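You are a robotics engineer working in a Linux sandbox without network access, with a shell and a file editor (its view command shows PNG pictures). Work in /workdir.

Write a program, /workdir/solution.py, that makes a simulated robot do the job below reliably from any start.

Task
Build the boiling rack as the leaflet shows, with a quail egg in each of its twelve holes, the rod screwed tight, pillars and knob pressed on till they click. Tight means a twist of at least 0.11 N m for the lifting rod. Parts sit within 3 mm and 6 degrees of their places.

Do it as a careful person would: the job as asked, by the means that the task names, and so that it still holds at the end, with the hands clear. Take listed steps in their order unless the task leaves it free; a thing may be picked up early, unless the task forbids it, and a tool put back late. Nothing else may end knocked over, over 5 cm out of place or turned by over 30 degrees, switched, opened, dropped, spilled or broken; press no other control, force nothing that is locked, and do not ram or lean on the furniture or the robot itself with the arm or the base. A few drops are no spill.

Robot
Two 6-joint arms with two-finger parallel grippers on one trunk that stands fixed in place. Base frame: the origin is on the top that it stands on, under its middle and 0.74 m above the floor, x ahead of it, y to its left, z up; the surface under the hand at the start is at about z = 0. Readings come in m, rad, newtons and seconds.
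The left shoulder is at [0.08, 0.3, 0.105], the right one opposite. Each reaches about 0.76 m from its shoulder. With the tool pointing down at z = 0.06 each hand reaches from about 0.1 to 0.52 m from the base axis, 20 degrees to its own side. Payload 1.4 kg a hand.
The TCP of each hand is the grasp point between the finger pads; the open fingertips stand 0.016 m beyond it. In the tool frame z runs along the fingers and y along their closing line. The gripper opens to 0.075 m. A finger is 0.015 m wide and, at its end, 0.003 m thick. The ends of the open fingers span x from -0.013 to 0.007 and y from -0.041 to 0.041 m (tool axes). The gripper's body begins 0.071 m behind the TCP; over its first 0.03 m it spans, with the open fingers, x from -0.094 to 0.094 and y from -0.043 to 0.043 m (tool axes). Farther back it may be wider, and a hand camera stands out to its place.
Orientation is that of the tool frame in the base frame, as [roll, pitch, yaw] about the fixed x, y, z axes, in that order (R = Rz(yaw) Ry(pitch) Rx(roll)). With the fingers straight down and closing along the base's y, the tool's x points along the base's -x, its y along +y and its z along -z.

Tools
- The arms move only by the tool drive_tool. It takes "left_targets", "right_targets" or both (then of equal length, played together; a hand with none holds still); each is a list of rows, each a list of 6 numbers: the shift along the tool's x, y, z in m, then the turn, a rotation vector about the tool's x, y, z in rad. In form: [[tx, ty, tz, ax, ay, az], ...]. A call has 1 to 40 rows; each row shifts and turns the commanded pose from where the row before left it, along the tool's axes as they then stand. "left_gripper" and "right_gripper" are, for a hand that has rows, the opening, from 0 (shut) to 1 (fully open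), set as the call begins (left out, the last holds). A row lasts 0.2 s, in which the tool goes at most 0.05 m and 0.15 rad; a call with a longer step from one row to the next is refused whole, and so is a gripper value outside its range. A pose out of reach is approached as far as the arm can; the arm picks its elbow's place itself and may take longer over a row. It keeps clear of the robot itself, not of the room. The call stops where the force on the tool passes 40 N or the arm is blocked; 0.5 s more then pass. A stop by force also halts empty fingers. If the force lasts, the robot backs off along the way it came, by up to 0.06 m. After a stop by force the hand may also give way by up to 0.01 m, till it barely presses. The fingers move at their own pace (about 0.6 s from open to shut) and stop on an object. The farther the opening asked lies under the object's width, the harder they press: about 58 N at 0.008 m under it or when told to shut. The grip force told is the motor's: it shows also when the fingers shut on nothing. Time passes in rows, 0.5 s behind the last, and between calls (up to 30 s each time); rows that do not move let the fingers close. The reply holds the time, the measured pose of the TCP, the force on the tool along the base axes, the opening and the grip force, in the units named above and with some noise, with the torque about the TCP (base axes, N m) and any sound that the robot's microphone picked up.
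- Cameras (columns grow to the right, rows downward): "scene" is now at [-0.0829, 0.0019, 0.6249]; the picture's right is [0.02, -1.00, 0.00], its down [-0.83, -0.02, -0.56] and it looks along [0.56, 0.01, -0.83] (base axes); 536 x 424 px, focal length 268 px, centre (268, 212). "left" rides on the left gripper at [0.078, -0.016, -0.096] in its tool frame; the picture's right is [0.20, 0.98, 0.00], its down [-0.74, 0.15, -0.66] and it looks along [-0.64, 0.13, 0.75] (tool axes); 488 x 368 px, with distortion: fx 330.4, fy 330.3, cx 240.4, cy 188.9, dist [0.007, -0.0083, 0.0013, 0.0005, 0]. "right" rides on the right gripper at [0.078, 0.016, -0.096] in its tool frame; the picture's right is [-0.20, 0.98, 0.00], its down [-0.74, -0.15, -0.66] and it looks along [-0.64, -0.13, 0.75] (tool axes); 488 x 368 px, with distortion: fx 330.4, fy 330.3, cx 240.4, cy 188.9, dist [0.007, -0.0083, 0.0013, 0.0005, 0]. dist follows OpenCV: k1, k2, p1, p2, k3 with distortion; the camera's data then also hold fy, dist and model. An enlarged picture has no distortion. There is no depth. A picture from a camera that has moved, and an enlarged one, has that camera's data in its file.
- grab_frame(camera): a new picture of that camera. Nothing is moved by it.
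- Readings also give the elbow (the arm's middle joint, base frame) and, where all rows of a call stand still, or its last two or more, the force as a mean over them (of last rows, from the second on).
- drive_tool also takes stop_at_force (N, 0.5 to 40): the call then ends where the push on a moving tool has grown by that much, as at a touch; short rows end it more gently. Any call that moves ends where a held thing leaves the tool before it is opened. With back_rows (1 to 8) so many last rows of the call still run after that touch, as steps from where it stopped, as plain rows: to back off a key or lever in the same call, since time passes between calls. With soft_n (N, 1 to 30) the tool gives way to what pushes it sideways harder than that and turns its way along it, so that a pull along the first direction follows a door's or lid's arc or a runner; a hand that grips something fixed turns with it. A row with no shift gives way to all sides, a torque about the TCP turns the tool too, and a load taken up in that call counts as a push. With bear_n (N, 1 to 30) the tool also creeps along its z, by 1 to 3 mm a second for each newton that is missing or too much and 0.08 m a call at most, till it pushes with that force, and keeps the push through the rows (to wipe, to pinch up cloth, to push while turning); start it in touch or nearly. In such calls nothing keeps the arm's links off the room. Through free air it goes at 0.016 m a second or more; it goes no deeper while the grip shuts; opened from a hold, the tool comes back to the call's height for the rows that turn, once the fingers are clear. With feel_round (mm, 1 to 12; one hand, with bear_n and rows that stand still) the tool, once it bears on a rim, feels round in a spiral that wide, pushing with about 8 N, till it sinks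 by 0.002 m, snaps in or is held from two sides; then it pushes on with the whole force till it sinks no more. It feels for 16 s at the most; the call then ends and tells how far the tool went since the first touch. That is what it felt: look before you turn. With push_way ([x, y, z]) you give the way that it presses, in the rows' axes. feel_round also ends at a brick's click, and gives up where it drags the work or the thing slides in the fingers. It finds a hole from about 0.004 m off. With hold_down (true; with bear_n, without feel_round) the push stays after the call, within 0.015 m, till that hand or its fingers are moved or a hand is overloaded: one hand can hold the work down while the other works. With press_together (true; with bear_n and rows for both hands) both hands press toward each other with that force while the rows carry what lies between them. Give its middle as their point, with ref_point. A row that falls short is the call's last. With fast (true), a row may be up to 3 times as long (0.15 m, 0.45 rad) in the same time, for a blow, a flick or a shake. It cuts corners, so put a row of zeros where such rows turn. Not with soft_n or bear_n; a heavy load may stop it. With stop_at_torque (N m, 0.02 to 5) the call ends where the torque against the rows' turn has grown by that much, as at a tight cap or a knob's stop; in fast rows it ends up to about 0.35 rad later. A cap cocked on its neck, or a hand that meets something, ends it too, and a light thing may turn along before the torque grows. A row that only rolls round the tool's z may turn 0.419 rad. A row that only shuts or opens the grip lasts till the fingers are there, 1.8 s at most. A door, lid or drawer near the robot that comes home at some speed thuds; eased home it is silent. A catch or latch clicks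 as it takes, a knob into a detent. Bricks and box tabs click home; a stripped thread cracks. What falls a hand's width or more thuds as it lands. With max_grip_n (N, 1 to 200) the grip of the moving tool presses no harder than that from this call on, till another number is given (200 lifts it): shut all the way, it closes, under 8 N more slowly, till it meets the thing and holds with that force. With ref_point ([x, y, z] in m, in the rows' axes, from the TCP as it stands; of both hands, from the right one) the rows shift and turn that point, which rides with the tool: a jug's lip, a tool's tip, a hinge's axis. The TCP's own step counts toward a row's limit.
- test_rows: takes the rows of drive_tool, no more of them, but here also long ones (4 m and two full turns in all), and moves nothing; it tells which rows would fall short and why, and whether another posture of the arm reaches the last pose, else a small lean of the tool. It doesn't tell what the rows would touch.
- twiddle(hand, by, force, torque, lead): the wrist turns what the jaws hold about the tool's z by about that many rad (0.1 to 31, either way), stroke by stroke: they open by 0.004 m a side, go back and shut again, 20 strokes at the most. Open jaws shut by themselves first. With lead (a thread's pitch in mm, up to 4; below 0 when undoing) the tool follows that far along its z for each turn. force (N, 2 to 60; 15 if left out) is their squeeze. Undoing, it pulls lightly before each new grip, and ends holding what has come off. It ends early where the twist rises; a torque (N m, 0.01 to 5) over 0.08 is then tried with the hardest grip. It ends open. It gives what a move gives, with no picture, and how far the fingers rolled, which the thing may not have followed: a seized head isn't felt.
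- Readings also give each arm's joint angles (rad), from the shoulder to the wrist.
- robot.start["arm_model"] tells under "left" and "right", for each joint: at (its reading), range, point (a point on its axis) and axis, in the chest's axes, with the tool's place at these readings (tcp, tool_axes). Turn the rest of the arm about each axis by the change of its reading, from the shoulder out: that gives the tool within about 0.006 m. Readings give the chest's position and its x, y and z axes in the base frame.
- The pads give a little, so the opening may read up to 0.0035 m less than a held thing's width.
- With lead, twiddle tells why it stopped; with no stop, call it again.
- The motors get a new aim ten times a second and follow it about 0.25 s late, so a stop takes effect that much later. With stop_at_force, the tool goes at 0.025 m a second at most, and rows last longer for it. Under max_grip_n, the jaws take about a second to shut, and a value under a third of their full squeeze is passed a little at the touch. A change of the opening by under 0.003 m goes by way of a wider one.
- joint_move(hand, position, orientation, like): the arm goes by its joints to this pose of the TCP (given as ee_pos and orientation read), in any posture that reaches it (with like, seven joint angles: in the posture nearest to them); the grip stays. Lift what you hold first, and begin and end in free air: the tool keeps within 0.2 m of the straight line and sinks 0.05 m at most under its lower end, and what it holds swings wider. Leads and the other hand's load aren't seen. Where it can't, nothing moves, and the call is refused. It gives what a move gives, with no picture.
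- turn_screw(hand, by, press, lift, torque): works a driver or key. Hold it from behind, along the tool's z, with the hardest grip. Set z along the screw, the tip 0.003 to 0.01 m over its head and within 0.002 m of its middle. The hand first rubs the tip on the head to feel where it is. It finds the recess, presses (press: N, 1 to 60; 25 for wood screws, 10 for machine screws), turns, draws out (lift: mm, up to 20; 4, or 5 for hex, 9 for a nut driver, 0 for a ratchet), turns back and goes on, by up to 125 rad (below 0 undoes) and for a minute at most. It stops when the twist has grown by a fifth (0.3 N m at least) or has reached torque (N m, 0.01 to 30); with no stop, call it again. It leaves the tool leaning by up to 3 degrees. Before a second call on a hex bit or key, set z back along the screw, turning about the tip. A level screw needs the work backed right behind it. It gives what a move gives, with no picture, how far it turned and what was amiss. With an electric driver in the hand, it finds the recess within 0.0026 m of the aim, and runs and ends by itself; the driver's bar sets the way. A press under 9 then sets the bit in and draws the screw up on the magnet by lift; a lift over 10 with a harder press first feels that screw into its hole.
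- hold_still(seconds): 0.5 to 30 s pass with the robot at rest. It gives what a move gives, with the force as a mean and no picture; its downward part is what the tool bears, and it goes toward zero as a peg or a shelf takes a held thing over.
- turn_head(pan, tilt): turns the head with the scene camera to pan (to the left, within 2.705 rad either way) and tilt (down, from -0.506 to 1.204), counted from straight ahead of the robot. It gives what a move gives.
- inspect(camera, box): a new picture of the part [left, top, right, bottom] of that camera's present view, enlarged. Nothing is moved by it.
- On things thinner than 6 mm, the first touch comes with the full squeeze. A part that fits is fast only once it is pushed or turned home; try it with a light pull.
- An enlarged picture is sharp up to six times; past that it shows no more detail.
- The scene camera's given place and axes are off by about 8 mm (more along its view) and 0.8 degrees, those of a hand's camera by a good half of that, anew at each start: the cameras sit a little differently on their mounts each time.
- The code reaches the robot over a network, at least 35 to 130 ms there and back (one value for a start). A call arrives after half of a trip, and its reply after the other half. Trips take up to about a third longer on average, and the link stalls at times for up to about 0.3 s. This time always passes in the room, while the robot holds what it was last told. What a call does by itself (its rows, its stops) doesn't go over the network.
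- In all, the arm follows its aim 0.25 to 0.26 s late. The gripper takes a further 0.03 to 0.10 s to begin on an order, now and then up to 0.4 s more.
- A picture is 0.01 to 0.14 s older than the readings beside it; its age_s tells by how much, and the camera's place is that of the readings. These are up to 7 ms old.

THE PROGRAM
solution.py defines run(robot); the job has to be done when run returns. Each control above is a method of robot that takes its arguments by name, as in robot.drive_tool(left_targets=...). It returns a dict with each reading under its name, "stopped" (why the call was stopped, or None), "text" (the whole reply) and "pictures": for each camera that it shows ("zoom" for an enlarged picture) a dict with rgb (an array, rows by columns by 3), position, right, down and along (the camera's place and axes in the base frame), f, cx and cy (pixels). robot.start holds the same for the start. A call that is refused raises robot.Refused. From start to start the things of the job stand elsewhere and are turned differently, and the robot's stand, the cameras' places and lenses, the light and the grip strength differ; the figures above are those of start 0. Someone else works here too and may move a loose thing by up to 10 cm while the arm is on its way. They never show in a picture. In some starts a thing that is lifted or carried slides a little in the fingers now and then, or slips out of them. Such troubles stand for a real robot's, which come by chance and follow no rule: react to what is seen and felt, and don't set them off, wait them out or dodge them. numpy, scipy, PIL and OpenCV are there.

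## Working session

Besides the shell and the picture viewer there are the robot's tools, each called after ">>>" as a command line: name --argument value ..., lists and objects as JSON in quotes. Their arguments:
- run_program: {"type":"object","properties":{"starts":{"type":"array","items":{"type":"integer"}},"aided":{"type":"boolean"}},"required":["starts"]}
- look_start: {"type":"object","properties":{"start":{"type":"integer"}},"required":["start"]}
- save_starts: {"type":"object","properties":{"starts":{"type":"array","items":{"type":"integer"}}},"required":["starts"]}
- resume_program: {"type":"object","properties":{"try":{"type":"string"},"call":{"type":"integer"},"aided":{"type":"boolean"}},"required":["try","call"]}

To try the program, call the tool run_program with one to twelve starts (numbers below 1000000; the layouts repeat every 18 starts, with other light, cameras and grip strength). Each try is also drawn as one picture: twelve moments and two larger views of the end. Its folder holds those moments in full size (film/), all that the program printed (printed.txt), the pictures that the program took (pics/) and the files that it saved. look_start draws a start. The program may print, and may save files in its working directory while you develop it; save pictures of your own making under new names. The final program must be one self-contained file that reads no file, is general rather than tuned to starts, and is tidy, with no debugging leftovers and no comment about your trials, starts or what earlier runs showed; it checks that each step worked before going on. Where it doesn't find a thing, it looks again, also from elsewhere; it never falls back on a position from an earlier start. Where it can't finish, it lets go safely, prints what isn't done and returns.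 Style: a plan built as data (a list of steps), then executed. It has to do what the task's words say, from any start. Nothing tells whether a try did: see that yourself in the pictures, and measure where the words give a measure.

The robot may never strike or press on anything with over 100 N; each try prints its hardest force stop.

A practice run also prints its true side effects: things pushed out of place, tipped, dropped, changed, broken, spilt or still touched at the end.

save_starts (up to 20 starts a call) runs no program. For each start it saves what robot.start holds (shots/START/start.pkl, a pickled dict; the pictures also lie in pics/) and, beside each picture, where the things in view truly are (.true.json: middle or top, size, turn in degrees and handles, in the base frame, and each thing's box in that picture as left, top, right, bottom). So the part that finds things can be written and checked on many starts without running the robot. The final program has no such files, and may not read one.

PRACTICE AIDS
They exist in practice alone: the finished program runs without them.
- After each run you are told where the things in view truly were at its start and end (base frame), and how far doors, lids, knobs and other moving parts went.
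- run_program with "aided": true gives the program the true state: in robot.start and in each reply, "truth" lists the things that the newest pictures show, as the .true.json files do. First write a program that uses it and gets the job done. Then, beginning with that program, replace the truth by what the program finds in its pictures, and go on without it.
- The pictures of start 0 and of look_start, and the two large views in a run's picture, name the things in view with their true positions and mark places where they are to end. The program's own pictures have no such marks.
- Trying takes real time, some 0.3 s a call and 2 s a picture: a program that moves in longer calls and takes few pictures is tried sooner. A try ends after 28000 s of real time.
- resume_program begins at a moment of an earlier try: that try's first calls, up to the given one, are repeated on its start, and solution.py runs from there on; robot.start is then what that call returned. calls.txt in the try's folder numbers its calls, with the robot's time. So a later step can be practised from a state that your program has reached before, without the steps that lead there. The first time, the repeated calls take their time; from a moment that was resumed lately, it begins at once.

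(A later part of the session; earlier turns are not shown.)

```bash
cd /workdir && cat src/50_room.py
```

```text
# ---------------------------------------------------------------- the things on the table

class Thing:
    """A part at the pose T. Once it has a carrier (a plate or an arm), it moves with that."""

    def __init__(self, shape, T):
        self.shape, self.carrier, self.local = shape, None, T

    @property
    def T(self):
        return self.carrier.T @ self.local if self.carrier else self.local

    @T.setter
    def T(self, T):
        self.local = inv(self.carrier.T) @ T if self.carrier else T

    def attach(self, carrier):
        T, self.carrier = self.T, carrier
        self.T = T

    @property
    def in_cup(self):
        return bool(self.shape is EGG and not self.carrier and tilt(self.T) < 1)

    @property
    def middle(self):
        return apply(self.T, UP * self.shape.height / 2)

    def cloud(self):
        return apply(self.T, self.shape.cloud)

    def cover(self, margin=0.5 * MM):
        into_thing, middle = inv(self.T), self.middle
        extent = norm(self.cloud() - middle, axis=1).max() + margin

        def inside(points):
            near = abs(points[..., 0] - middle[0]) < extent
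            near[near] = self.shape.contains(apply(into_thing, points[near]), margin)
            return near
        return inside


def find_plates(robot, wide):
    """The base and the upper tier as the head camera sees them, by their shapes."""
    found = {}
    for guess in plate_guesses(wide, pose([0.35, 0, 0.01]), 0.55, count=4):
        view = enlarge(robot, "scene", wide, guess[:3, 3], 0.09)
        guess = plate_guesses(view, guess, 0.02, (0.96, 1, 1.04))[0]
        fit = Fit([view], BASE, guess, slack(0.03, 0.03, 0.05, 0.1), reach=4 * MM)
        fit = Fit([view], BASE, fit.T, slack(0.03, 0.03, 0.05, 0.1))
        if fit.share < 0.6:
            continue
        turns = [fit.T, fit.T @ pose(turn=UP * 60 * DEG)]
        if Fit([view], HUB, fit.T, slack(0.3 * MM)).share > 0.4:
            fits = [Fit([view], TIER, T, slack(0.03, 0.03, 0.05, 0.1)) for T in turns]
            found.setdefault(TIER, max(fits, key=lambda f: f.count).T)
        else:
            pegs = [sum(Outline(view, PEG, T @ pose(place)).score(T @ pose(place), np.zeros((1, 3)))[0]
                        for place in PEG_PLACES) for T in turns]
            found.setdefault(BASE, turns[np.argmax(pegs)])
        if len(found) == 2:
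            break
    return found


def spot(view, shape, lie, least):
    """(score, pose) wherever the view shows the outline of the shape, in the pose lie but for a level shift."""
    middle = apply(lie, UP * shape.height / 2)
    pad, (width, height) = 200, view.size
    maps = np.pad(view.edge_maps, ((0, 0), (pad, pad), (pad, pad)))
    score = np.zeros((height, width), np.float32)
    for rows in np.array_split(np.arange(height), 7):
        for columns in np.array_split(np.arange(width), 9):
            centre = np.array([columns.mean(), rows.mean()])
            T = moved(lie, view.on_level(centre, middle[2]) - middle)
            if view.scale(T[:3, 3]) < 700:
                continue
            outline = Outline(view, shape, T, spacing=2)
            offsets = np.round(outline.pixels(T) - centre).astype(int).clip(-pad, pad) + pad + [columns[0], rows[0]]
            total = sum(maps[d, y:y + len(rows), x:x + len(columns)] for d, (x, y) in zip(outline.directions(T), offsets))
            score[rows[0]:rows[-1] + 1, columns[0]:columns[-1] + 1] = total / max(len(offsets), 20)
    peaks = np.argwhere((score > least) & (score == cv2.dilate(score, np.ones((15, 15)))))
    return [(score[y, x], moved(lie, view.on_level([x, y], middle[2]) - middle)) for y, x in peaks]


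def looks_like(view, shape, T):
    """Whether the colours on and around a thing at T suit this shape."""
    red, green, blue = np.percentile(sample(view.smooth, view.project(apply(T, ring(
        0.6 * shape.radius, around(16), 0.75 * shape.height)))), 65, axis=0)
    ground = view.project(ring(shape.radius + 9 * MM, around(24)) + T[:3, 3])
    if shape is EGG:
        return 0.75 * red < green and blue < (view.wood_blueness + 0.38) * red and red > 70
    on_wood = sample(view.wood, ground).mean() > 0.3
    return on_wood and ((green < 0.5 * red) if shape is KNOB else (green > 0.55 * red and red > 45))


def lying(shape, bearing):
    """The pose of a part that has fallen over toward this bearing."""
    return along(UP * shape.radius, ring(1, bearing))


class Room:
    """What is known of the table: the parts, and the places where something else may stand."""
    BEARINGS = np.arange(-100, 101) * DEG
    WANTED = {PILLAR: 3, ROD: 1, KNOB: 1, EGG: 12}

    def __init__(self, robot):
        self.robot = robot
        self.arms = [Arm(robot, "left"), Arm(robot, "right")]
        self.things, self.base, self.tier = [], None, None
        self.wide, self.wood, self.horizon, self.clutter = None, 0, None, None

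    def look(self, point, radius):
        return enlarge(self.robot, "scene", self.wide, point, radius)

    def all_of(self, shape):
        return [thing for thing in self.things if thing.shape is shape]

    def loose(self, shape):
        return [thing for thing in self.all_of(shape) if not thing.carrier]

    def missing(self):
        return [shape for shape, count in self.WANTED.items() if len(self.all_of(shape)) < count]

    def near(self, point, radius, but=()):
        return [t for t in self.things if t not in but and norm((t.middle - point)[:2]) < radius + t.shape.radius]

    def covers(self, point, but=()):
        """Tests for all that may hide something at this point."""
        cups = [Thing(CUP, egg.T) for egg in self.near(point, 0.06) if egg.in_cup]
        return [thing.cover() for thing in self.near(point, 0.13, but) + cups] + [arm.cover() for arm in self.arms]

    def level(self):
        """Finds both plates, and sets the head camera's pose right by the base, which stands level."""
        wide = View(self.robot.grab_frame(camera="scene")["pictures"]["scene"])
        plates = find_plates(self.robot, wide)
        if len(plates) < 2:
            raise Trouble("the rack's two plates aren't both in sight")
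        correction = levelled(plates[BASE], BASE_TOP) @ inv(plates[BASE])
        self.wide, wide.T = wide, correction @ wide.T
        self.base = Thing(BASE, correction @ plates[BASE])
        self.tier = Thing(TIER, levelled(correction @ plates[TIER], Plate.thickness))
        self.things = [self.base, self.tier]

    def map_table(self):
        """Notes how far the bare table is seen to reach, and where unknown things stand on it."""
        self.wide = wide = View(self.robot.grab_frame(camera="scene")["pictures"]["scene"], self.wide.T)
        _, labels, stats, _ = cv2.connectedComponentsWithStats(
            cv2.morphologyEx(wide.wood, cv2.MORPH_OPEN, np.ones((5, 5))).astype(np.uint8))
        self.wood = np.maximum(self.wood, labels == 1 + np.argmax(stats[1:, cv2.CC_STAT_AREA])).astype(np.float32)
        spans = np.arange(0.1, 1.2, 0.004)
        rays = wide.eye * [1, 1, 0] + ring(spans, self.BEARINGS[:, None])
        self.horizon = median_filter(((sample(self.wood, wide.project(rays)) > 0.5) * spans).max(1), 5)

    def beyond(self, points):
        """How far points lie past the end of the bare table, where a leaflet or a wall begins."""
        offset = np.moveaxis(points - self.wide.eye, -1, 0)
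        return np.hypot(*offset[:2]) - np.interp(heading(offset), self.BEARINGS, self.horizon)

    def ground(self):
        return self.wide.on_level(np.moveaxis(np.indices(self.wood.shape)[::-1], 0, -1), 0.0)

    def map_clutter(self):
        ground = self.ground()
        unknown = (self.wood < 0.5) & (self.beyond(ground) < -0.01)
        for thing in self.things:
            shadow = self.wide.on_level(self.wide.project(thing.middle), 0.0)
            unknown &= norm(ground - shadow, axis=-1) > max(thing.shape.radius + 0.02, 1.5 * thing.middle[2] + 0.04)
        self.clutter = cv2.GaussianBlur(unknown.astype(np.float32), (0, 0), 5)

    def risk(self, points):
        """A measure for how far these points stray among things that were not measured."""
        low = np.clip((0.17 - points[:, 2]) / 0.04, 0, 1)
        past = np.maximum(self.beyond(points) + 0.015 - 0.1 * points[:, 2], 0)
        return past.max() / 0.01 + 2 * (low * sample(self.clutter, self.wide.project(points))).max()

    def tiles(self):
        """Enlarged pictures that together show all of the table within the arms' reach."""
        ground, size = self.ground(), self.wide.size * self.wide.focal[0] / 950
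        reach = np.min([norm(ground - arm.points[0], axis=-1) for arm in self.arms], 0)
        todo = (self.wide.wood > 0.5) & (self.beyond(ground) < 0) & (reach < 0.66) & (ground[..., 0] > 0.06)
        corners = np.argwhere(todo)[:, ::-1]
        low, high = np.maximum(corners.min(0) - [0, 0.15 * size[1]], 0), corners.max(0) - size
        xs, ys = (np.linspace(a, max(a, b), int(max(b - a, 0) / (0.8 * s)) + 2) for a, b, s in zip(low, high, size))
        boxes = [np.round([x, y, x + size[0], y + size[1]]).astype(int).tolist() for x in xs for y in ys]
        return [View(self.robot.inspect(camera="scene", box=box)["pictures"]["zoom"], self.wide.T)
                for box in boxes if todo[box[1]:box[3], box[0]:box[2]].mean() > 0.04]

    def search(self):
        """Looks the table over for the parts that aren't known yet: standing ones first, then fallen ones."""
        self.map_table()
        tiles = self.tiles()
        for shape in self.missing():
            self.confirm(tiles, shape, [pose(UP * {EGG: EGG_IN_CUP, ROD: BOARD_TOP}.get(shape, 0))])
        for shape in self.missing():
            self.confirm(tiles, shape, [lying(shape, bearing) for bearing in around(8 if shape is EGG else 24)])

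    def confirm(self, tiles, shape, lies):
        """Takes a closer look at each place where the shape seems to lie so, and notes those where it does."""
        least = {EGG: 0.3, KNOB: 0.25}.get(shape, 0.2)
        seen = [(score, T) for view in tiles for lie in lies for score, T in spot(view, shape, lie, least)
                if self.beyond(T[:3, 3]) < 0.012 and looks_like(view, shape, T)]
        fresh = [T for T in distinct(seen, 0.025) if not self.near(Thing(shape, T).middle, 0.9 * shape.radius)]
        wanted, found = self.WANTED[shape] - len(self.all_of(shape)), []
        for T in fresh[:wanted + 4]:
            thing = Thing(shape, T)
            view = self.look(thing.middle, 0.7 * shape.height)
            covers = self.covers(thing.middle) + [Thing(CUP, T).cover()] * thing.in_cup
            fit = Fit([view], shape, T, slack(5 * MM, spin=0.2 * (tilt(T) > 1)), covers)
            dbg("candidate", shape.name, fit.T[:3, 3] * 1000, "score", max(s for s, U in seen if U is T), "share", fit.share, fit.count, "agree", fit.agreement())
            if fit.share > 0.5 and fit.agreement() > least:
                found.append((fit.share + fit.agreement(), fit.T))
        self.things += [Thing(shape, T) for T in distinct(found, 1.8 * shape.radius)[:wanted]]

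    def obstacles(self, but=()):
        """Points on all that is known to stand on the table."""
        clouds = [thing.cloud() for thing in self.things if thing not in but]
        return np.vstack(clouds + [apply(egg.T, CUP.cloud) for egg in self.things if egg.in_cup])
```

```bash
cd /workdir && cat src/60_moves.py src/70_hands.py
```

```text
# ---------------------------------------------------------------- getting about

HAND_CORNERS = np.array([[x, side * y, z] for side in (-1, 1) for x, y, z in [
    (6, 25, 16), (-38, 35, -20), (-97, 45, -55), (-90, 45, -95), (8, 45, -65), (-80, 25, -170), (45, 25, -105),
    (100, 35, -92), (110, 30, -115)]]) * MM


def clearance(arm, T, width, cloud):
    """How near the hand at T comes to the cloud's points, to the table or to the robot's own posts."""
    corners = apply(T, HAND_CORNERS[HAND_CORNERS[:, 2] < 0])
    posts = np.array([arm.points[0], arm.points[0] * [1, -1, 1], arm.points[0] * [0.3, 0, 1]])
    gap = min(corners[:, 2].min() - 0.008, norm((corners[:, None] - posts)[..., :2], axis=-1).min() - 0.055)
    near = cloud[norm(cloud - T[:3, 3], axis=1) < 0.24]
    return hand_distance(apply(inv(T), near), width, arm.side).min(initial=gap)


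def travel(room, arm, q, opening=None):
    """Takes the arm to these joint readings by the shortest way that clears everything."""
    cloud = room.obstacles(but=[arm.load])
    tree = cKDTree(cloud)
    carried = apply(arm.load.local, arm.load.shape.cloud) if arm.load else np.zeros((1, 3))
    width = max(arm.width, opening or 0)

    def trouble_at(joints):
        T = arm.pose_at(joints)
        gap = min(clearance(arm, T, width, cloud), tree.query(apply(T, carried))[0].min())
        return gap, room.risk(apply(T, np.vstack([HAND_CORNERS, carried[::15]]))), T[:3, 3]

    def via(joints, height, reach):
        T = arm.pose_at(joints)
        inward = (arm.points[0] - T[:3, 3]) * [1, 1, 0] * max(1 - reach / arm.reach(T[:3, 3]), 0)
        return arm.solve_leaning(moved(T, inward + UP * max(height - T[2, 3], 0)))

    ends, options = [trouble_at(arm.aim), trouble_at(q)], []
    for height, reach in [(0, 1)] + [(h, r) for h in (0.1, 0.14, 0.18, 0.22, 0.27) for r in (1, 0.4, 0.32)]:
        path = [via(arm.aim, height, 1), via(arm.aim, height, reach), via(q, height, reach), via(q, height, 1)]
        path = [arm.aim] + [p for p in path if p is not None] + [q]
        path = [a for a, b in zip(path, path[1:]) if abs(a - b).max() > 0.01] + [q]
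        cost = 0.0
        for a, b in zip(path, path[1:]):
            for joints in np.linspace(a, b, int(abs(a - b).max() / 0.06) + 2)[1:]:
                gap, risk, at = trouble_at(joints)
                wanted = min(0.025, *(end_gap + 0.15 * norm((at - end_at)[:2]) for end_gap, _, end_at in ends))
                cost = max(cost, (wanted - gap) / 0.003, risk - max(end[1] for end in ends))
        options.append((cost, path))
        if cost < 0.7:
            break
    cost, path = min(options, key=lambda option: option[0])
    dbg("travel", arm.name, "option", len(options), "cost", cost) if cost > 0.7 else None
    if not arm.drive(path[1:] or path, opening=opening):
        raise Trouble(f"the {arm.name} arm was stopped on its way")


def park(room, arm):
    if abs(arm.aim - PARKED).max() > 0.05:
        travel(room, arm, PARKED)


def sight_plate(room, arm, plate, view, rough=False):
    """Sets the pose of the hand camera's view right by the plate's holes. Tells whether it could."""
    covers = room.covers(plate.middle, but=[plate])
    guess = plate.T
    if rough:
        guess = plate_guesses(view, guess, 0.07, (0.9, 0.95, 1, 1.05, 1.1))[0]
        guess = Fit([view], plate.shape, guess, slack(0.03, 0.03, 0.12, 0.12), covers, 6 * MM).T
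    guess = Fit([view], plate.shape, guess, slack(0.01, 0.01, 0.03, 0.03), covers, 5 * MM).T
    fit = Fit([view], plate.shape, guess, slack(0.01, 0.01, 0.03, 0.03), covers, 1.5 * MM)
    dbg("sight", plate.shape.name, "share", fit.share, fit.count, between(plate.T, fit.T) * [1e3, 1e3, 1e3, 57.3, 57.3, 57.3]) if rough or fit.share < 0.8 else None
    if fit.share < 0.5 or fit.count < 60:
        return False
    view.T = plate.T @ inv(fit.T) @ view.T
    return True


def viewpoints(room, arm, count):
    """Postures, as unlike each other as may be, in which the hand's camera sees a plate from a safe height."""
    cloud, chance, found = room.obstacles(), np.random.default_rng(0), []
    for plate in [room.base, room.base, room.tier] * 250:
        yaw = heading(plate.middle - arm.points[0]) + chance.uniform(-1.6, 1.6)
        T = tool_pose([0, 0, 0], yaw, chance.uniform(-0.1, 0.6)) @ pose(turn=[chance.uniform(-0.3, 0.3), 0, 0])
        ahead = np.array([chance.uniform(-0.2, 0.2), chance.uniform(-0.25, -0.15), 1]) * chance.uniform(0.2, 0.3)
        T = moved(T, plate.middle - apply(T @ arm.mount, ahead))
        if T[2, 3] > 0.085 and room.risk(apply(T, HAND_CORNERS)) < 0.3 and clearance(arm, T, FULL_OPENING, cloud) > 0.05:
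            q = arm.solve(T, 0.1)
            found += [] if q is None else [(q, plate)]
    chosen = found[:1]
    while len(chosen) < min(count, len(found)):
        chosen.append(max(found, key=lambda f: min(norm((f[0] - c[0]) * [2, 2, 1.5, 1, 2, 0.6]) for c in chosen)))
    dbg("viewpoints", arm.name, len(found))
    return sorted(chosen, key=lambda c: c[0][5])


def calibrate(room, arm):
    """Finds the arm's errors from where its camera truly is, by the plates, in several postures."""
    sightings, views = [], []
    for q, plate in viewpoints(room, arm, 10):
        travel(room, arm, q, FULL_OPENING)
        arm.rest()
        views.append(arm.look())
        if sight_plate(room, arm, plate, views[-1], rough=True):
            sightings.append((arm.joints, views[-1].T))
    park(room, arm)
    if len(sightings) < 6:
        raise Trouble(f"the {arm.name} hand's camera doesn't find the plates")
    misfit = arm.calibrate(sightings, views)
    dbg("calibrated", arm.name, "misfit", misfit, "off", arm.offsets / DEG, "sag", arm.sag, "shift", arm.shift / MM, "mount", arm.mount[:3, 3] / MM)


# ---------------------------------------------------------------- picking up and setting in

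class Grip:
    """How a kind of part is held. Lengths are given in mm.

    height: where it is pinched, over its foot; pinch: that point in the tool frame; gap: the air on each side
    between the open fingers; rise: how far it is lifted straight where it stood, and where it is set in.
    """

    def __init__(self, height, pinch, width, gap, force, rise):
        self.height, self.pinch, self.width = height * MM, np.array(pinch) * MM, width * MM
        self.opening, self.force, self.rise = (width + 2 * gap) * MM, force, np.array(rise) * MM

    def tool(self, T, yaw, lean):
        return tool_pose(apply(T, UP * self.height), yaw, lean, self.pinch)


GRIPS = {
    PILLAR: Grip(28, (-1, 0, 2), 14, 8, 200, (25, 25)),
    EGG: Grip(15, (1, 0, 11), 27, 5.5, 5, (25, 20)),
    TIER: Grip(10.5, (0, 0, 9), 24, 8, 200, (25, 22)),
    ROD: Grip(76, (0, 0, 9), 24, 7, 200, (18, 74)),
    KNOB: Grip(18.5, (-1, 0, 5), 32, 7, 200, (25, 20)),
}
YAWS = around(24)


def posture_costs(room, arm, thing, T, lean, rise):
    """For each of YAWS: how awkward it is to hold the thing at T with that yaw and this lean."""
    grip, cloud = GRIPS[thing.shape], room.obstacles(but=[thing])
    offset = cloud - apply(T, UP * grip.height)
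    cloud = cloud[(offset[:, 2] > -5 * MM) | (norm(offset[:, :2], axis=1) > 0.05)]
    costs = np.full(len(YAWS), np.inf)
    for i, yaw in enumerate(YAWS):
        aside = abs((yaw - heading(T[:3, 3] - arm.points[0]) + np.pi) % (2 * np.pi) - np.pi)
        poses = [moved(grip.tool(T, yaw, lean), UP * rise * part) for part in (1, 0.5, 0)]
        high = arm.solve(poses[0]) if aside < 2 else None
        low = None if high is None else arm.solve(poses[-1])
        if low is not None:
            gap = min(clearance(arm, tool, grip.opening, cloud) for tool in poses)
            leeway = min(arm.leeway(high), arm.leeway(low), low[2] - 0.35)
            costs[i] = ((max(0.012 - gap, 0) / 0.0035) ** 2 + room.risk(apply(poses[-1], HAND_CORNERS))
                        + 8 * max(0.14 - leeway, 0) + 0.2 * aside ** 2 + 2 * arm.reach(T[:3, 3]))
    return costs


def plan_carry(room, thing, goals, arms):
    """The best way to carry a standing thing to one of the goals: (cost, arm, lean, yaw there, goal, yaw at goal)."""
    best, rise = (np.inf,), GRIPS[thing.shape].rise
    for lean in np.array([0, 6, 12, -8, 18, 24, -16, 30, 36, 42]) * DEG:
        for arm in arms:
            if 3 * abs(lean) + 2 * arm.reach(thing.middle) + 2 * min(arm.reach(g[:3, 3]) for g in goals) > best[0]:
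                continue
            taking = posture_costs(room, arm, thing, thing.T, lean, rise[0])
            for index, goal in enumerate(goals if np.isfinite(taking).any() else []):
                total = 3 * abs(lean) + taking[:, None] + posture_costs(room, arm, thing, goal, lean, rise[1])
                turns = YAWS - YAWS[:, None]
                if thing.shape is TIER:
                    amiss = (heading(goal[:, 0]) - heading(thing.T[:, 0]) - turns + 60 * DEG) % (120 * DEG) - 60 * DEG
                    total, turns = np.where(abs(amiss) < 8 * DEG, total, np.inf), turns + amiss
                i, j = np.unravel_index(np.argmin(total), total.shape)
                if total[i, j] < best[0]:
                    best = total[i, j], arm, lean, YAWS[j] - turns[i, j], index, YAWS[j]
    dbg("plan", thing.shape.name, thing.middle, best[0], *([best[1].name, np.array(best[2:])[[0, 1, 3]] / DEG, best[4]] if best[1:] else []))
    return best


def see_standing(room, arm, thing, T, span):
    """The pose of a thing near T, as the hand's camera sees it."""
    shape, middle = thing.shape, Thing(thing.shape, T).middle
    view = arm.look(middle, max(0.5 * shape.height, shape.radius) + span + 4 * MM)
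    covers = room.covers(middle, but=[thing])
    if isinstance(shape, Plate):
        T = plate_guesses(view, T, 0.02)[0] if span > 5 * MM else T
        T = Fit([view], shape, T, slack(0.01, 0.01, 0.02, 0.1), covers, 4 * MM).T
    else:
        T = best_shift([view], shape, T, grid(span, span / 25, view.T[:3, 0], view.T[:3, 1]), covers)
        T = Fit([view], shape, T, slack(span, span, 0.004), covers).T
    covers += [Thing(CUP, T).cover()] * thing.in_cup
    fit = Fit([view], shape, T, slack(span, span, 0.004, 0.02), covers, 0.8 * MM)
    dbg("see", shape.name, "share", fit.share, fit.count, "off", between(thing.T, fit.T) * [1e3, 1e3, 1e3, 57.3, 57.3, 57.3])
    if fit.share < 0.4 or fit.count < 25:
        raise Trouble(f"the {shape.name} isn't where it was")
    return fit.T


def pick(room, arm, thing, yaw, lean):
    grip = GRIPS[thing.shape]
    tool = grip.tool(thing.T, yaw, lean)
    back = UP * (thing.shape.height - grip.height + 0.03) if thing.shape is not ROD else UP * 0.018
    travel(room, arm, arm.solve_leaning(moved(tool, back)), grip.opening + 0.012 * (thing.shape is ROD))
    seen = see_standing(room, arm, thing, thing.T, 14 * MM)
    arm.glide(grip.tool(seen, yaw, lean), opening=grip.opening)
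    for _ in range(12):
        seen = see_standing(room, arm, thing, seen, 4 * MM)
        shift = apply(seen, UP * grip.height) - apply(arm.T, grip.pinch)
        dbg("pick error", shift @ arm.T[:3, :3] / MM)
        if np.all(abs(shift @ arm.T[:3, :3]) < np.array([1.5, 0.35 if thing.shape is EGG else 0.7, 1.2]) * MM):
            break
        arm.nudge(shift)
    arm.rest(2, opening=0, max_grip_n=grip.force)
    dbg("gripped", arm.width / MM, arm.read("finger_force"))
    thing.T, arm.load = seen, thing
    thing.attach(arm)
    arm.glide(moved(arm.T, UP * grip.rise[0]))
    see_load(room, arm)


def see_load(room, arm):
    """Measures how the held part sits in the fingers."""
    thing, shape = arm.load, arm.load.shape
    if arm.width < GRIPS[shape].width - 6 * MM:
        raise Trouble(f"the {shape.name} isn't in the hand")
    view = arm.look(thing.middle, max(0.5 * shape.height, shape.radius) + 6 * MM)
    covers, tip = [arm.cover()], 0.002 if shape is EGG else 0.03
    T = Fit([view], shape, thing.T, slack(2 * MM, 2 * MM, tip, 0.03), covers).T
    fit = Fit([view], shape, T, slack(2 * MM, 2 * MM, tip, 0.03), covers, 0.8 * MM)
    dbg("load", shape.name, "share", fit.share, fit.count, "moved", between(thing.local, inv(arm.T) @ fit.T) * [1e3, 1e3, 1e3, 57.3, 57.3, 57.3], "pinch", apply(inv(arm.T) @ fit.T, UP * GRIPS[shape].height) / MM)
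    thing.T = fit.T


def load_pose(room, arm, plate):
    """Where the held part truly is, by a look at the plate."""
    view = arm.look()
    if not sight_plate(room, arm, plate, view):
        raise Trouble("the rack isn't where it was")
    return view.T @ inv(arm.mount) @ arm.load.local


def line_up(room, arm, plate, goal, air, tolerance):
    """Brings the held part upright, with its foot about this much air above goal. Returns the air left."""
    for tries in range(25):
        T = load_pose(room, arm, plate)
        shift, turn = goal + UP * air - T[:3, 3], np.cross(T[:3, 2], UP)
        aside = norm(shift[:2])
        dbg("line up", shift / MM, "tilt", turn / DEG)
        if aside < tolerance * (1 + tries / 25) and abs(shift[2]) < 0.8 * air:
            return air - shift[2]
        if norm(shift) > 6 * MM or norm(turn) > 2 * DEG:
            arm.glide(moved(arm.load.T, shift + UP * 2 * MM, turn) @ inv(arm.load.local))
        else:
            arm.nudge(shift + UP * np.clip(aside - 1.5 * MM, 0, 2 * MM))
    raise Trouble(f"the {arm.load.shape.name} can't be lined up")


def let_go(arm, rise):
    thing, arm.load = arm.load, None
    thing.attach(None)
    arm.rest(2, opening=GRIPS[thing.shape].opening)
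    arm.drive([arm.solve_leaning(moved(arm.T, UP * rise * part)) for part in (0.3, 0.6, 1)], 0.015)
```

```bash
cd /workdir && for f in tools/build.sh tools/logwrap.py tools/embed.py tools/dev.py tools/refine.py tools/mont.py exp/e3.py exp/e4.py exp/e7.py; do echo "=== $f"; cat $f; done
```

```text
=== tools/build.sh
#!/bin/bash
# build.sh            -> clean solution.py (dbg lines stripped)
# build.sh dev [exp]  -> with logging wrapper (and an experiment that overrides run)
cd /workdir
if [ "$1" = dev ]; then cat src/[0-9]*.py $2 tools/logwrap.py > solution.py; else cat src/[0-9]*.py | grep -v '^\s*dbg(' > solution.py; fi
python3 -m py_compile solution.py && wc -l solution.py
=== tools/logwrap.py


# ---- development only
import pickle as _pickle, time as _time, traceback as _tb
np.set_printoptions(suppress=True, precision=2, linewidth=200)
class _Logged:
    def __init__(self, robot):
        self._robot, self.start, self.Refused, self.log = robot, robot.start, robot.Refused, []
        self.truth = robot.start.get("truth")
        self.log.append(("start", {}, robot.start))
    def __getattr__(self, name):
        def call(**k):
            r = getattr(self._robot, name)(**k)
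            d = dict(r); d["pictures"] = {c: {a: b for a, b in p.items() if a != "rgb"} for c, p in r.get("pictures", {}).items()}
            self.log.append((name, k, d))
            self.truth = r.get("truth") or self.truth
            odd = [l for l in r["text"].split("\n") if not l.startswith(("t:", "left_", "right_", "chest", "head", "taken", "left joints allow", "right joints allow")) and "an f, cx" not in l]
            if odd: print(f"   [{len(self.log)-1} {name}]", " | ".join(odd)[:400])
            return r
        return call
_run = run
def run(robot):
    global _R
    _R = r = _Logged(robot); t = _time.time(); c = _time.process_time()
    try:
        _run(r)
    except Exception:
        print(_tb.format_exc())
    _pickle.dump(r.log, open("log.pkl", "wb"))
    print("real", round(_time.time() - t), "cpu", round(_time.process_time() - c), "calls", len(r.log) - 1)
    print(" " * 3000)
def dbg(*a):
    print(f"  {len(_R.log)-1}:", *[round(float(x), 3) if isinstance(x, (float, np.floating)) else x for x in a])
import io as _io, base64 as _b64, zlib as _zlib
_SHAPES = {k: v for k, v in list(globals().items()) if isinstance(v, (Turned, Plate))}
_CLASSES = {k: v for k, v in list(globals().items()) if isinstance(v, type) and v.__module__ == Room.__module__}
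class _P(_pickle.Pickler):
    def persistent_id(self, o):
        if isinstance(o, _Logged): return "robot"
        if isinstance(o, (Turned, Plate)): return next(k for k, v in _SHAPES.items() if v is o)
        if isinstance(o, type) and _CLASSES.get(o.__name__) is o: return o.__name__
def dbg_save(room, extra=None):
    for k in ("smooth", "blueness", "greyness", "edge_maps", "wood"): room.wide.__dict__.pop(k, None)
    f = _io.BytesIO(); _P(f).dump((room, extra))
    open(f"state_{len(_R.log) - 1}.bin", "wb").write(_zlib.compress(f.getvalue()))
def dbg_load(robot):
    class U(_pickle.Unpickler):
        def persistent_load(s, k): return robot if k == "robot" else globals()[k]
    room, extra = U(_io.BytesIO(_zlib.decompress(_b64.b64decode(_STATE)))).load()
    now = robot.start
    robot.start = _pickle.loads(_zlib.decompress(_b64.b64decode(_START)))
    robot.log[0] = ("start", {}, robot.start)
    for arm in room.arms:
        arm.__dict__ = {**Arm(robot, arm.name).__dict__, **arm.__dict__}
    room.__dict__ = {**Room(robot).__dict__, **room.__dict__}
    return room, extra
def dbg_truth(room, point, name=""):
    ts = [t for t in _R.truth or [] if name in t["name"]]
    if ts:
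        t = min(ts, key=lambda t: norm(np.array(t["centre"]) - point))
        dbg("TRUTH", t["name"], t["centre"], "yaw", t["yaw"], "tilt", t.get("tilt"), t.get("foot_top_z"), {k: v for k, v in t.items() if k not in ("name", "centre", "yaw", "tilt", "foot_top_z", "size", "box")})
=== tools/embed.py
#!/usr/bin/env python3
# embed.py RUN CALL : append the saved state of that moment to solution.py (development only)
import sys,base64,pickle,zlib,numpy as np
run,call=sys.argv[1:3]
st=pickle.load(open(f'/workdir/runs/{run}/log.pkl','rb'))[0][2]
for p in st['pictures'].values(): p['rgb']=np.zeros_like(p['rgb'])
with open('/workdir/solution.py','a') as f:
    f.write('_STATE = %r\n'%base64.b64encode(open(f'/workdir/runs/{run}/state_{call}.bin','rb').read()))
    f.write('_START = %r\n'%base64.b64encode(zlib.compress(pickle.dumps(st))))
=== tools/dev.py
import sys,glob,pickle,os
import numpy as np, cv2
_src=''.join(open(f).read() for f in sorted(glob.glob('/workdir/src/[0-9]*.py')))
open('/tmp/sol_all.py','w').write(_src)
exec(compile(_src,'/tmp/sol_all.py','exec'))
np.set_printoptions(suppress=True,precision=3,linewidth=200)
def load(run):
    L=pickle.load(open(f'/workdir/runs/{run}/log.pkl','rb'))
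    fs=[f for f in sorted(glob.glob(f'/workdir/runs/{run}/pics/*.png'),key=lambda f:int(os.path.basename(f).split('_')[0])) if not os.path.basename(f).startswith('000')]
    out=[];last=L[0][2]
    for call,(name,k,r,*_) in enumerate(L[1:],1):
        if 'left_ee_pos' in r: last=r
        for c,p in r['pictures'].items():
            p=dict(p); p['file']=fs[len(out)]; p['rgb']=cv2.imread(p['file'])[:,:,::-1].copy(); p['cam']=k['camera']; p['call']=call; p['zoom']=c=='zoom'; p['read']=last; p['truth']=r.get('truth'); p['name']=os.path.basename(p['file'])[:-4]
            out.append(p)
    return L,out
def draw(fit,size=420,pad=14):
    ims=[];i=0
    for o in fit.outlines:
        u=o.pixels(fit.T); m=fit.matched[i:i+len(u)]; i+=len(u)
        c=(u.min(0)+u.max(0))/2; h=(u.max(0)-u.min(0)).max()/2+pad; s=size/2/h
        im=cv2.warpAffine(o.view.rgb,np.array([[s,0,size/2-s*c[0]],[0,s,size/2-s*c[1]]]),(size,size),flags=cv2.INTER_CUBIC)
        for p,ok in zip((u-c)*s+size/2,m): cv2.circle(im,tuple(np.round(p*8).astype(int)),6,(0,255,0) if ok else (255,0,255),-1,cv2.LINE_AA,3)
        ims.append(im)
    return ims
def sheet(ims,cols,fn='/tmp/m.png'):
    h=max(i.shape[0] for i in ims);w=max(i.shape[1] for i in ims); W=np.zeros((h*((len(ims)+cols-1)//cols),w*cols,3),np.uint8)
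    for k,im in enumerate(ims): W[k//cols*h:k//cols*h+im.shape[0],k%cols*w:k%cols*w+im.shape[1]]=im
    cv2.imwrite(fn,W[:,:,::-1])
def dbg(*a): print("  ",*[round(float(x),3) if isinstance(x,(float,np.floating)) else x for x in a])
import zlib,io
class FakeRobot:
    def __init__(s,start): s.start=start
def state(run,call=None):
    fs=sorted(glob.glob(f'/workdir/runs/{run}/**/state_*.bin',recursive=True),key=lambda f:int(f.split('_')[-1][:-4]))
    f=[f for f in fs if call is None or int(f.split('_')[-1][:-4])<=call][-1]
    L=pickle.load(open(f'/workdir/runs/{run}/log.pkl','rb')); rb=FakeRobot(L[0][2])
    class U(pickle.Unpickler):
        def persistent_load(s,k): return rb if k=='robot' else globals()[k]
    return U(io.BytesIO(zlib.decompress(open(f,'rb').read()))).load()[0]
class Replay:
    """plays the logged replies back in order, so that the program can be rerun offline"""
    class Refused(Exception): pass
    def __init__(s,run,first=0):
        s.L,P=load(run); s.start=s.L[0][2]; s.i=first; it=iter(P)
        for name,k,r,*_ in s.L[1:]:
            for c in r['pictures']: r['pictures'][c]=next(it)
    def __getattr__(s,name):
        def call(**k):
            s.i+=1
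            if s.i>=len(s.L) or s.L[s.i][0]!=name: raise SystemExit(f'replay ends at {s.i}: {name}')
            return s.L[s.i][2]
        return call
def dbg_save(*a): pass
if os.path.exists('/tmp/m.png'): os.remove('/tmp/m.png')
=== tools/refine.py
def refine(make,p0,sig,cases,rounds=4,reach=(5,4,3,2,2,2)):
    """cases: list of (views,T,slack,covers)"""
    p=np.array(p0,float); Ts=[c[1] for c in cases]; T0=list(Ts); n=len(p)
    for it in range(rounds):
        sh=make(p); tg=[]
        for i,(views,_,sl,cov) in enumerate(cases):
            if it==0: Ts[i]=Fit(views,sh,Ts[i],sl,cov).T
            tg.append([])
            for v in views:
                t,nn,w=Outline(v,sh,Ts[i],cov,2).search(Ts[i],reach[it]); tg[-1].append((t[w>0],nn[w>0],np.sqrt(w[w>0])))
        def res(x):
            sh=make(p0+x[:n]*sig); out=[x[:n]]
            for i,(views,_,sl,cov) in enumerate(cases):
                d=x[n+5*i:n+5*i+5]*1e-3; T=moved(Ts[i],d[:3],np.r_[d[3:],0]); out.append(between(T0[i],T)[:5]/np.maximum(sl[:5],1e-5)*.3)
                for v,(t,nn,w) in zip(views,tg[i]):
                    o=Outline(v,sh,T,(),2); u=o.pixels(T); N=o.normals(T)
                    f=lambda N: 4*np.c_[N[:,0]**2-N[:,1]**2,2*N[:,0]*N[:,1]]
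                    j=cKDTree(np.c_[u,f(N)]).query(np.c_[t,f(nn)])[1]
                    out.append(w*np.sum((t-u[j])*N[j],1)*np.sign(np.sum(N[j]*nn,1)))
            return np.concatenate(out)
        x=np.r_[(p-p0)/sig,np.zeros(5*len(cases))]
        for k in range(3):
            r=res(x); J=np.array([(res(x+0.03*e)-r)/0.03 for e in np.eye(len(x))]).T
            W=1/(1+(r/(reach[it]/3))**2)**2; W[:n]=1; W*= (abs(J).max(1)<60)|(np.count_nonzero(abs(J)>1e-3,axis=1)==1)
            x=x-np.linalg.solve(J.T@(J*W[:,None])+1e-6*np.eye(len(x)),J.T@(W*r))
        r=res(x); p=p0+x[:n]*sig
        for i in range(len(cases)): d=x[n+5*i:n+5*i+5]*1e-3; Ts[i]=moved(Ts[i],d[:3],np.r_[d[3:],0])
        print(p,'med',np.median(abs(r)).round(3))
    return make(p),Ts
=== tools/mont.py
#!/usr/bin/env python3
"""mont.py out cols scale files..."""
import sys
from PIL import Image, ImageDraw
out, cols, sc = sys.argv[1], int(sys.argv[2]), float(sys.argv[3])
fs = sys.argv[4:]
ims = [Image.open(f).convert('RGB') for f in fs]
ims = [im.resize((int(im.width*sc), int(im.height*sc)), Image.LANCZOS) for im in ims]
w = max(i.width for i in ims); h = max(i.height for i in ims)
rows = (len(ims)+cols-1)//cols
W = Image.new('RGB', (w*cols, h*rows))
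d = ImageDraw.Draw(W)
for k, im in enumerate(ims):
    W.paste(im, ((k % cols)*w, (k//cols)*h))
    p = fs[k].split('/')
    d.text(((k % cols)*w+2, (k//cols)*h+2), p[-1][:-4], fill=(255, 255, 0))
W.save(out)
=== exp/e3.py
def run(robot):
    room = Room(robot)
    for arm in room.arms:
        arm.drive([arm.aim + [0, -0.15, -0.05, 0, 0, 0], PARKED])
    room.level()
    room.search()
    room.map_clutter()
    dbg("missing", [s.name for s in room.missing()])
    dbg_save(room)
    for arm in room.arms:
        try: calibrate(room, arm)
        except Trouble as e: dbg(e)
    dbg_save(room)
=== exp/e4.py
def force(arm, tag):
    r = arm.reply
    dbg(tag, "F", arm.read("ft_force"), "M", arm.read("torque"), "pos", arm.T[:3, 3] / MM, "aim-q", (arm.aim - arm.joints) * 1e3, "w", arm.width / MM)
def run(robot):
    room, _ = dbg_load(robot)
    for k in range(3):
        thing = room.loose(PILLAR)[0]
        free = [p for p in PEG_PLACES if not [t for t in room.all_of(PILLAR) if t.carrier and norm(t.local[:3, 3] - p) < 0.01]]
        goals = [room.base.T @ pose(p) for p in free]
        _, arm, lean, yaw, i, yaw2 = plan_carry(room, thing, goals, room.arms)
        for other in room.arms:
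            if other is not arm: park(room, other)
        pick(room, arm, thing, yaw, lean)
        dbg_truth(room, thing.middle, "pillar")
        grip = GRIPS[PILLAR]
        travel(room, arm, arm.solve(moved(grip.tool(goals[i], yaw2, lean), UP * grip.rise[1])))
        see_load(room, arm)
        air = line_up(room, arm, room.base, goals[i][:3, 3] + UP * 10 * MM, 1.3 * MM, 0.5 * MM)
        room.look(thing.middle, 0.04); dbg_truth(room, thing.middle, "pillar"); force(arm, "before")
        arm.step(-UP * (air + 4 * MM)); force(arm, "sunk")
        dbg((load_pose(room, arm, room.base)[:3, 3] - goals[i][:3, 3]) / MM)
        if k == 0:
            for _ in range(14):
                ok = arm.drive(arm.line(moved(arm.pose_at(arm.aim), -UP * 2 * MM))); force(arm, "step")
                if not ok or abs(arm.read("ft_force")[2]) > 30: break
        elif k == 1:
            arm.rest(15, bear_n=25, push_way=(-UP @ arm.T[:3, :3]).tolist()); force(arm, "bear")
        else:
            arm.rest(5, bear_n=25, feel_round=3, push_way=(-UP @ arm.T[:3, :3]).tolist()); force(arm, "feel")
        dbg([k for k in arm.reply if not k.startswith(("left", "right"))])
        see_load(room, arm)
        dbg((load_pose(room, arm, room.base)[:3, 3] - goals[i][:3, 3]) / MM)
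        dbg_truth(room, thing.middle, "pillar"); dbg_truth(room, thing.middle, "base")
        if k == 0: arm.drive([arm.joints])
        else: arm.aim = arm.joints; arm.rest()
        force(arm, "relaxed")
        let_go(arm, 0.05); force(arm, "up")
        thing.T = goals[i]; thing.attach(room.base)
        arm.look(); dbg_truth(room, thing.middle, "pillar"); dbg_truth(room, thing.middle, "base")
        dbg_save(room)
=== exp/e7.py
def run(robot):
    room, _ = dbg_load(robot)
    for k in range(4):
        thing = sorted(room.loose(EGG), key=lambda t: t.middle[1])[-(k % 2)]
        free = [p for p in EGG_HOLES if not [t for t in room.all_of(EGG) if t.carrier and norm(t.local[:3, 3] - p) < 0.02]]
        goals = [room.base.T @ pose(p - UP * 5.6 * MM) for p in free]
        _, arm, lean, yaw, i, yaw2 = plan_carry(room, thing, goals, room.arms)
        for other in room.arms:
            if other is not arm: park(room, other)
        pick(room, arm, thing, yaw, lean)
        dbg_truth(room, thing.middle, "fresh")
        grip = GRIPS[EGG]
        travel(room, arm, arm.solve(moved(grip.tool(goals[i], yaw2, lean), UP * grip.rise[1])))
        see_load(room, arm); room.look(thing.middle, 0.04)
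        air = line_up(room, arm, room.base, goals[i][:3, 3], 1.5 * MM, 0.4 * MM)
        room.look(thing.middle, 0.04); see_load(room, arm); dbg_truth(room, thing.middle, "fresh")
        let_go(arm, 0.025)
        thing.T = goals[i]; thing.attach(room.base)
        arm.look(); arm.look(thing.middle, 0.025); room.look(thing.middle, 0.04); dbg_truth(room, thing.middle, "fresh"); dbg_truth(room, thing.middle, "base")
        dbg_save(room)
```

```bash
cd /workdir && cat runs/011_start0/printed.txt | cut -c1-260 | head -120; ls runs/011_start0/pics | grep png | tr '\n' ' '
```

```text
  0: plan egg [ 0.14 -0.22  0.02] 1.19 right [  0. 105.  45.] 4
  0: travel right option 16 cost 1.305
  2: see egg share 0.784 87 off [-0.89  5.06 -3.01  0.03 -0.01  0.  ]
  4: see egg share 0.488 62 off [-1.8   6.38 -2.6   0.06 -0.04 -0.  ]
  4: pick error [-0.02  1.58 -0.05]
  6: see egg share 0.5 65 off [-1.53  6.9  -2.31  0.08 -0.09 -0.  ]
  6: pick error [-1.07 -0.19 -1.62]
  8: see egg share 0.519 67 off [-1.84  6.49 -2.41  0.1  -0.11 -0.  ]
  8: pick error [0.25 1.39 0.11]
  10: see egg share 0.474 63 off [-2.35  6.75 -2.14  0.13 -0.14 -0.01]
  10: pick error [ 0.06  0.05 -0.18]
  11: gripped 26.1 6.4
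  13: load egg share 0.611 88 moved [ 0.08 -1.37  0.07 -0.01  0.    0.  ] pinch [ 0.98 -1.15 12.01]
  13: TRUTH fresh quail egg [0.151, -0.209, 0.047] yaw 161.0 tilt 92 [0.029, 0.064] {}
  13: travel right option 16 cost 2.141
  15: load egg share 0.459 67 moved [ 0.4  -0.01 -0.62 -0.01  0.   -0.01] pinch [ 1.38 -1.16 11.39]
  17: line up [ -0.55   3.4  -23.2 ] tilt [-0.39 -0.32  0.  ]
  19: line up [-2.58  1.09 -4.96] tilt [-0.51 -0.18  0.  ]
  21: line up [-2.63  2.01 -0.68] tilt [-0.51 -0.2   0.  ]
  23: line up [ 1.14 -0.68 -1.69] tilt [-0.45 -0.26  0.  ]
  25: line up [ 0.54 -1.23  0.77] tilt [-0.55 -0.19  0.  ]
  27: line up [ 0.4  -0.32  1.64] tilt [-0.5  -0.23  0.  ]
  29: line up [1.04 1.08 0.43] tilt [-0.24 -0.3   0.  ]
  31: line up [ 0.27  0.03 -2.18] tilt [-0.38 -0.18  0.  ]
  33: line up [0.05 0.35 0.01] tilt [-0.2  -0.32  0.  ]
  35: load egg share 0.479 68 moved [ 0.14  0.31 -0.29  0.   -0.    0.  ] pinch [ 1.52 -0.85 11.1 ]
  35: TRUTH fresh quail egg [0.27, 0.006, 0.029] yaw 84.0 tilt 92 [0.011, 0.046] {}
  40: TRUTH fresh quail egg [0.272, 0.007, 0.024] yaw 48.0 tilt 98 [0.003, 0.045] {}
  40: TRUTH egg rack base [0.276, 0.055, 0.016] yaw -95.0 tilt 0 [0.0, 0.031] {}
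  40: plan egg [0.21 0.29 0.02] 1.33 left [  0.  60. 315.] 2
  41: travel left option 16 cost 1.169
  43: see egg share 0.607 68 off [-1.39  2.95 -2.96  0.02  0.01 -0.  ]
  45: see egg share 0.427 53 off [-1.34  3.79 -2.73  0.04 -0.01  0.  ]
  45: pick error [-0.42  1.91  1.13]
  47: see egg share 0.452 56 off [-1.21  3.32 -2.62  0.08 -0.02 -0.  ]
  47: pick error [-0.11 -0.87 -0.18]
  49: see egg share 0.472 58 off [-1.44  2.9  -2.57  0.11 -0.01 -0.  ]
  49: pick error [ 0.02 -0.52 -0.92]
  51: see egg share 0.446 54 off [-0.79  3.22 -2.92  0.14 -0.   -0.  ]
  51: pick error [-0.89 -0.79 -0.08]
  53: see egg share 0.432 54 off [-1.    2.7  -2.46  0.18  0.01 -0.  ]
  53: pick error [ 0.38 -0.07 -0.74]
  54: gripped 28.1 7.0
   [55 drive_tool] stopped in row 3 (left hand): the held thing left the tool; the commanded pose is now the measured one
Traceback (most recent call last):
  File "solution.py", line 1219, in run
    _run(r)
    ~~~~^^^
  File "solution.py", line 1183, in run
    pick(room, arm, thing, yaw, lean)
    ~~~~^^^^^^^^^^^^^^^^^^^^^^^^^^^^^
  File "solution.py", line 1127, in pick
    see_load(room, arm)
    ~~~~~~~~^^^^^^^^^^^
  File "solution.py", line 1134, in see_load
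    raise Trouble(f"the {shape.name} isn't in the hand")
<run_path>.Trouble: the egg isn't in the hand

real 77 cpu 8 calls 55
                                                                                                                                                                                                                                                                    
164_right.png 167_zoom.png 169_zoom.png 171_zoom.png 173_zoom.png 176_zoom.png 179_zoom.png 182_zoom.png 183_zoom.png 184_right.png 186_right.png 188_right.png 190_right.png 193_right.png 195_right.png 197_right.png 199_right.png 201_right.png 202_zoom.png 203_zoom.png 207_right.png 208_zoom.png 209_zoom.png 212_zoom.png 215_zoom.png 217_zoom.png 219_zoom.png 221_zoom.png 223_zoom.png 
```

View /workdir/start0/pics/000_scene.png

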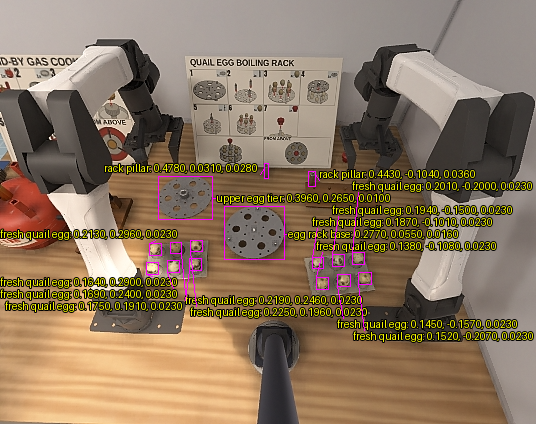

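```bash
cd /workdir && P=runs/011_start0/pics; tools/mont.py /tmp/m.png 3 1 $P/176_zoom.png $P/179_zoom.png $P/182_zoom.png $P/183_zoom.png $P/202_zoom.png $P/203_zoom.png $P/208_zoom.png $P/209_zoom.png $P/223_zoom.png
```

```text
(no output)
```

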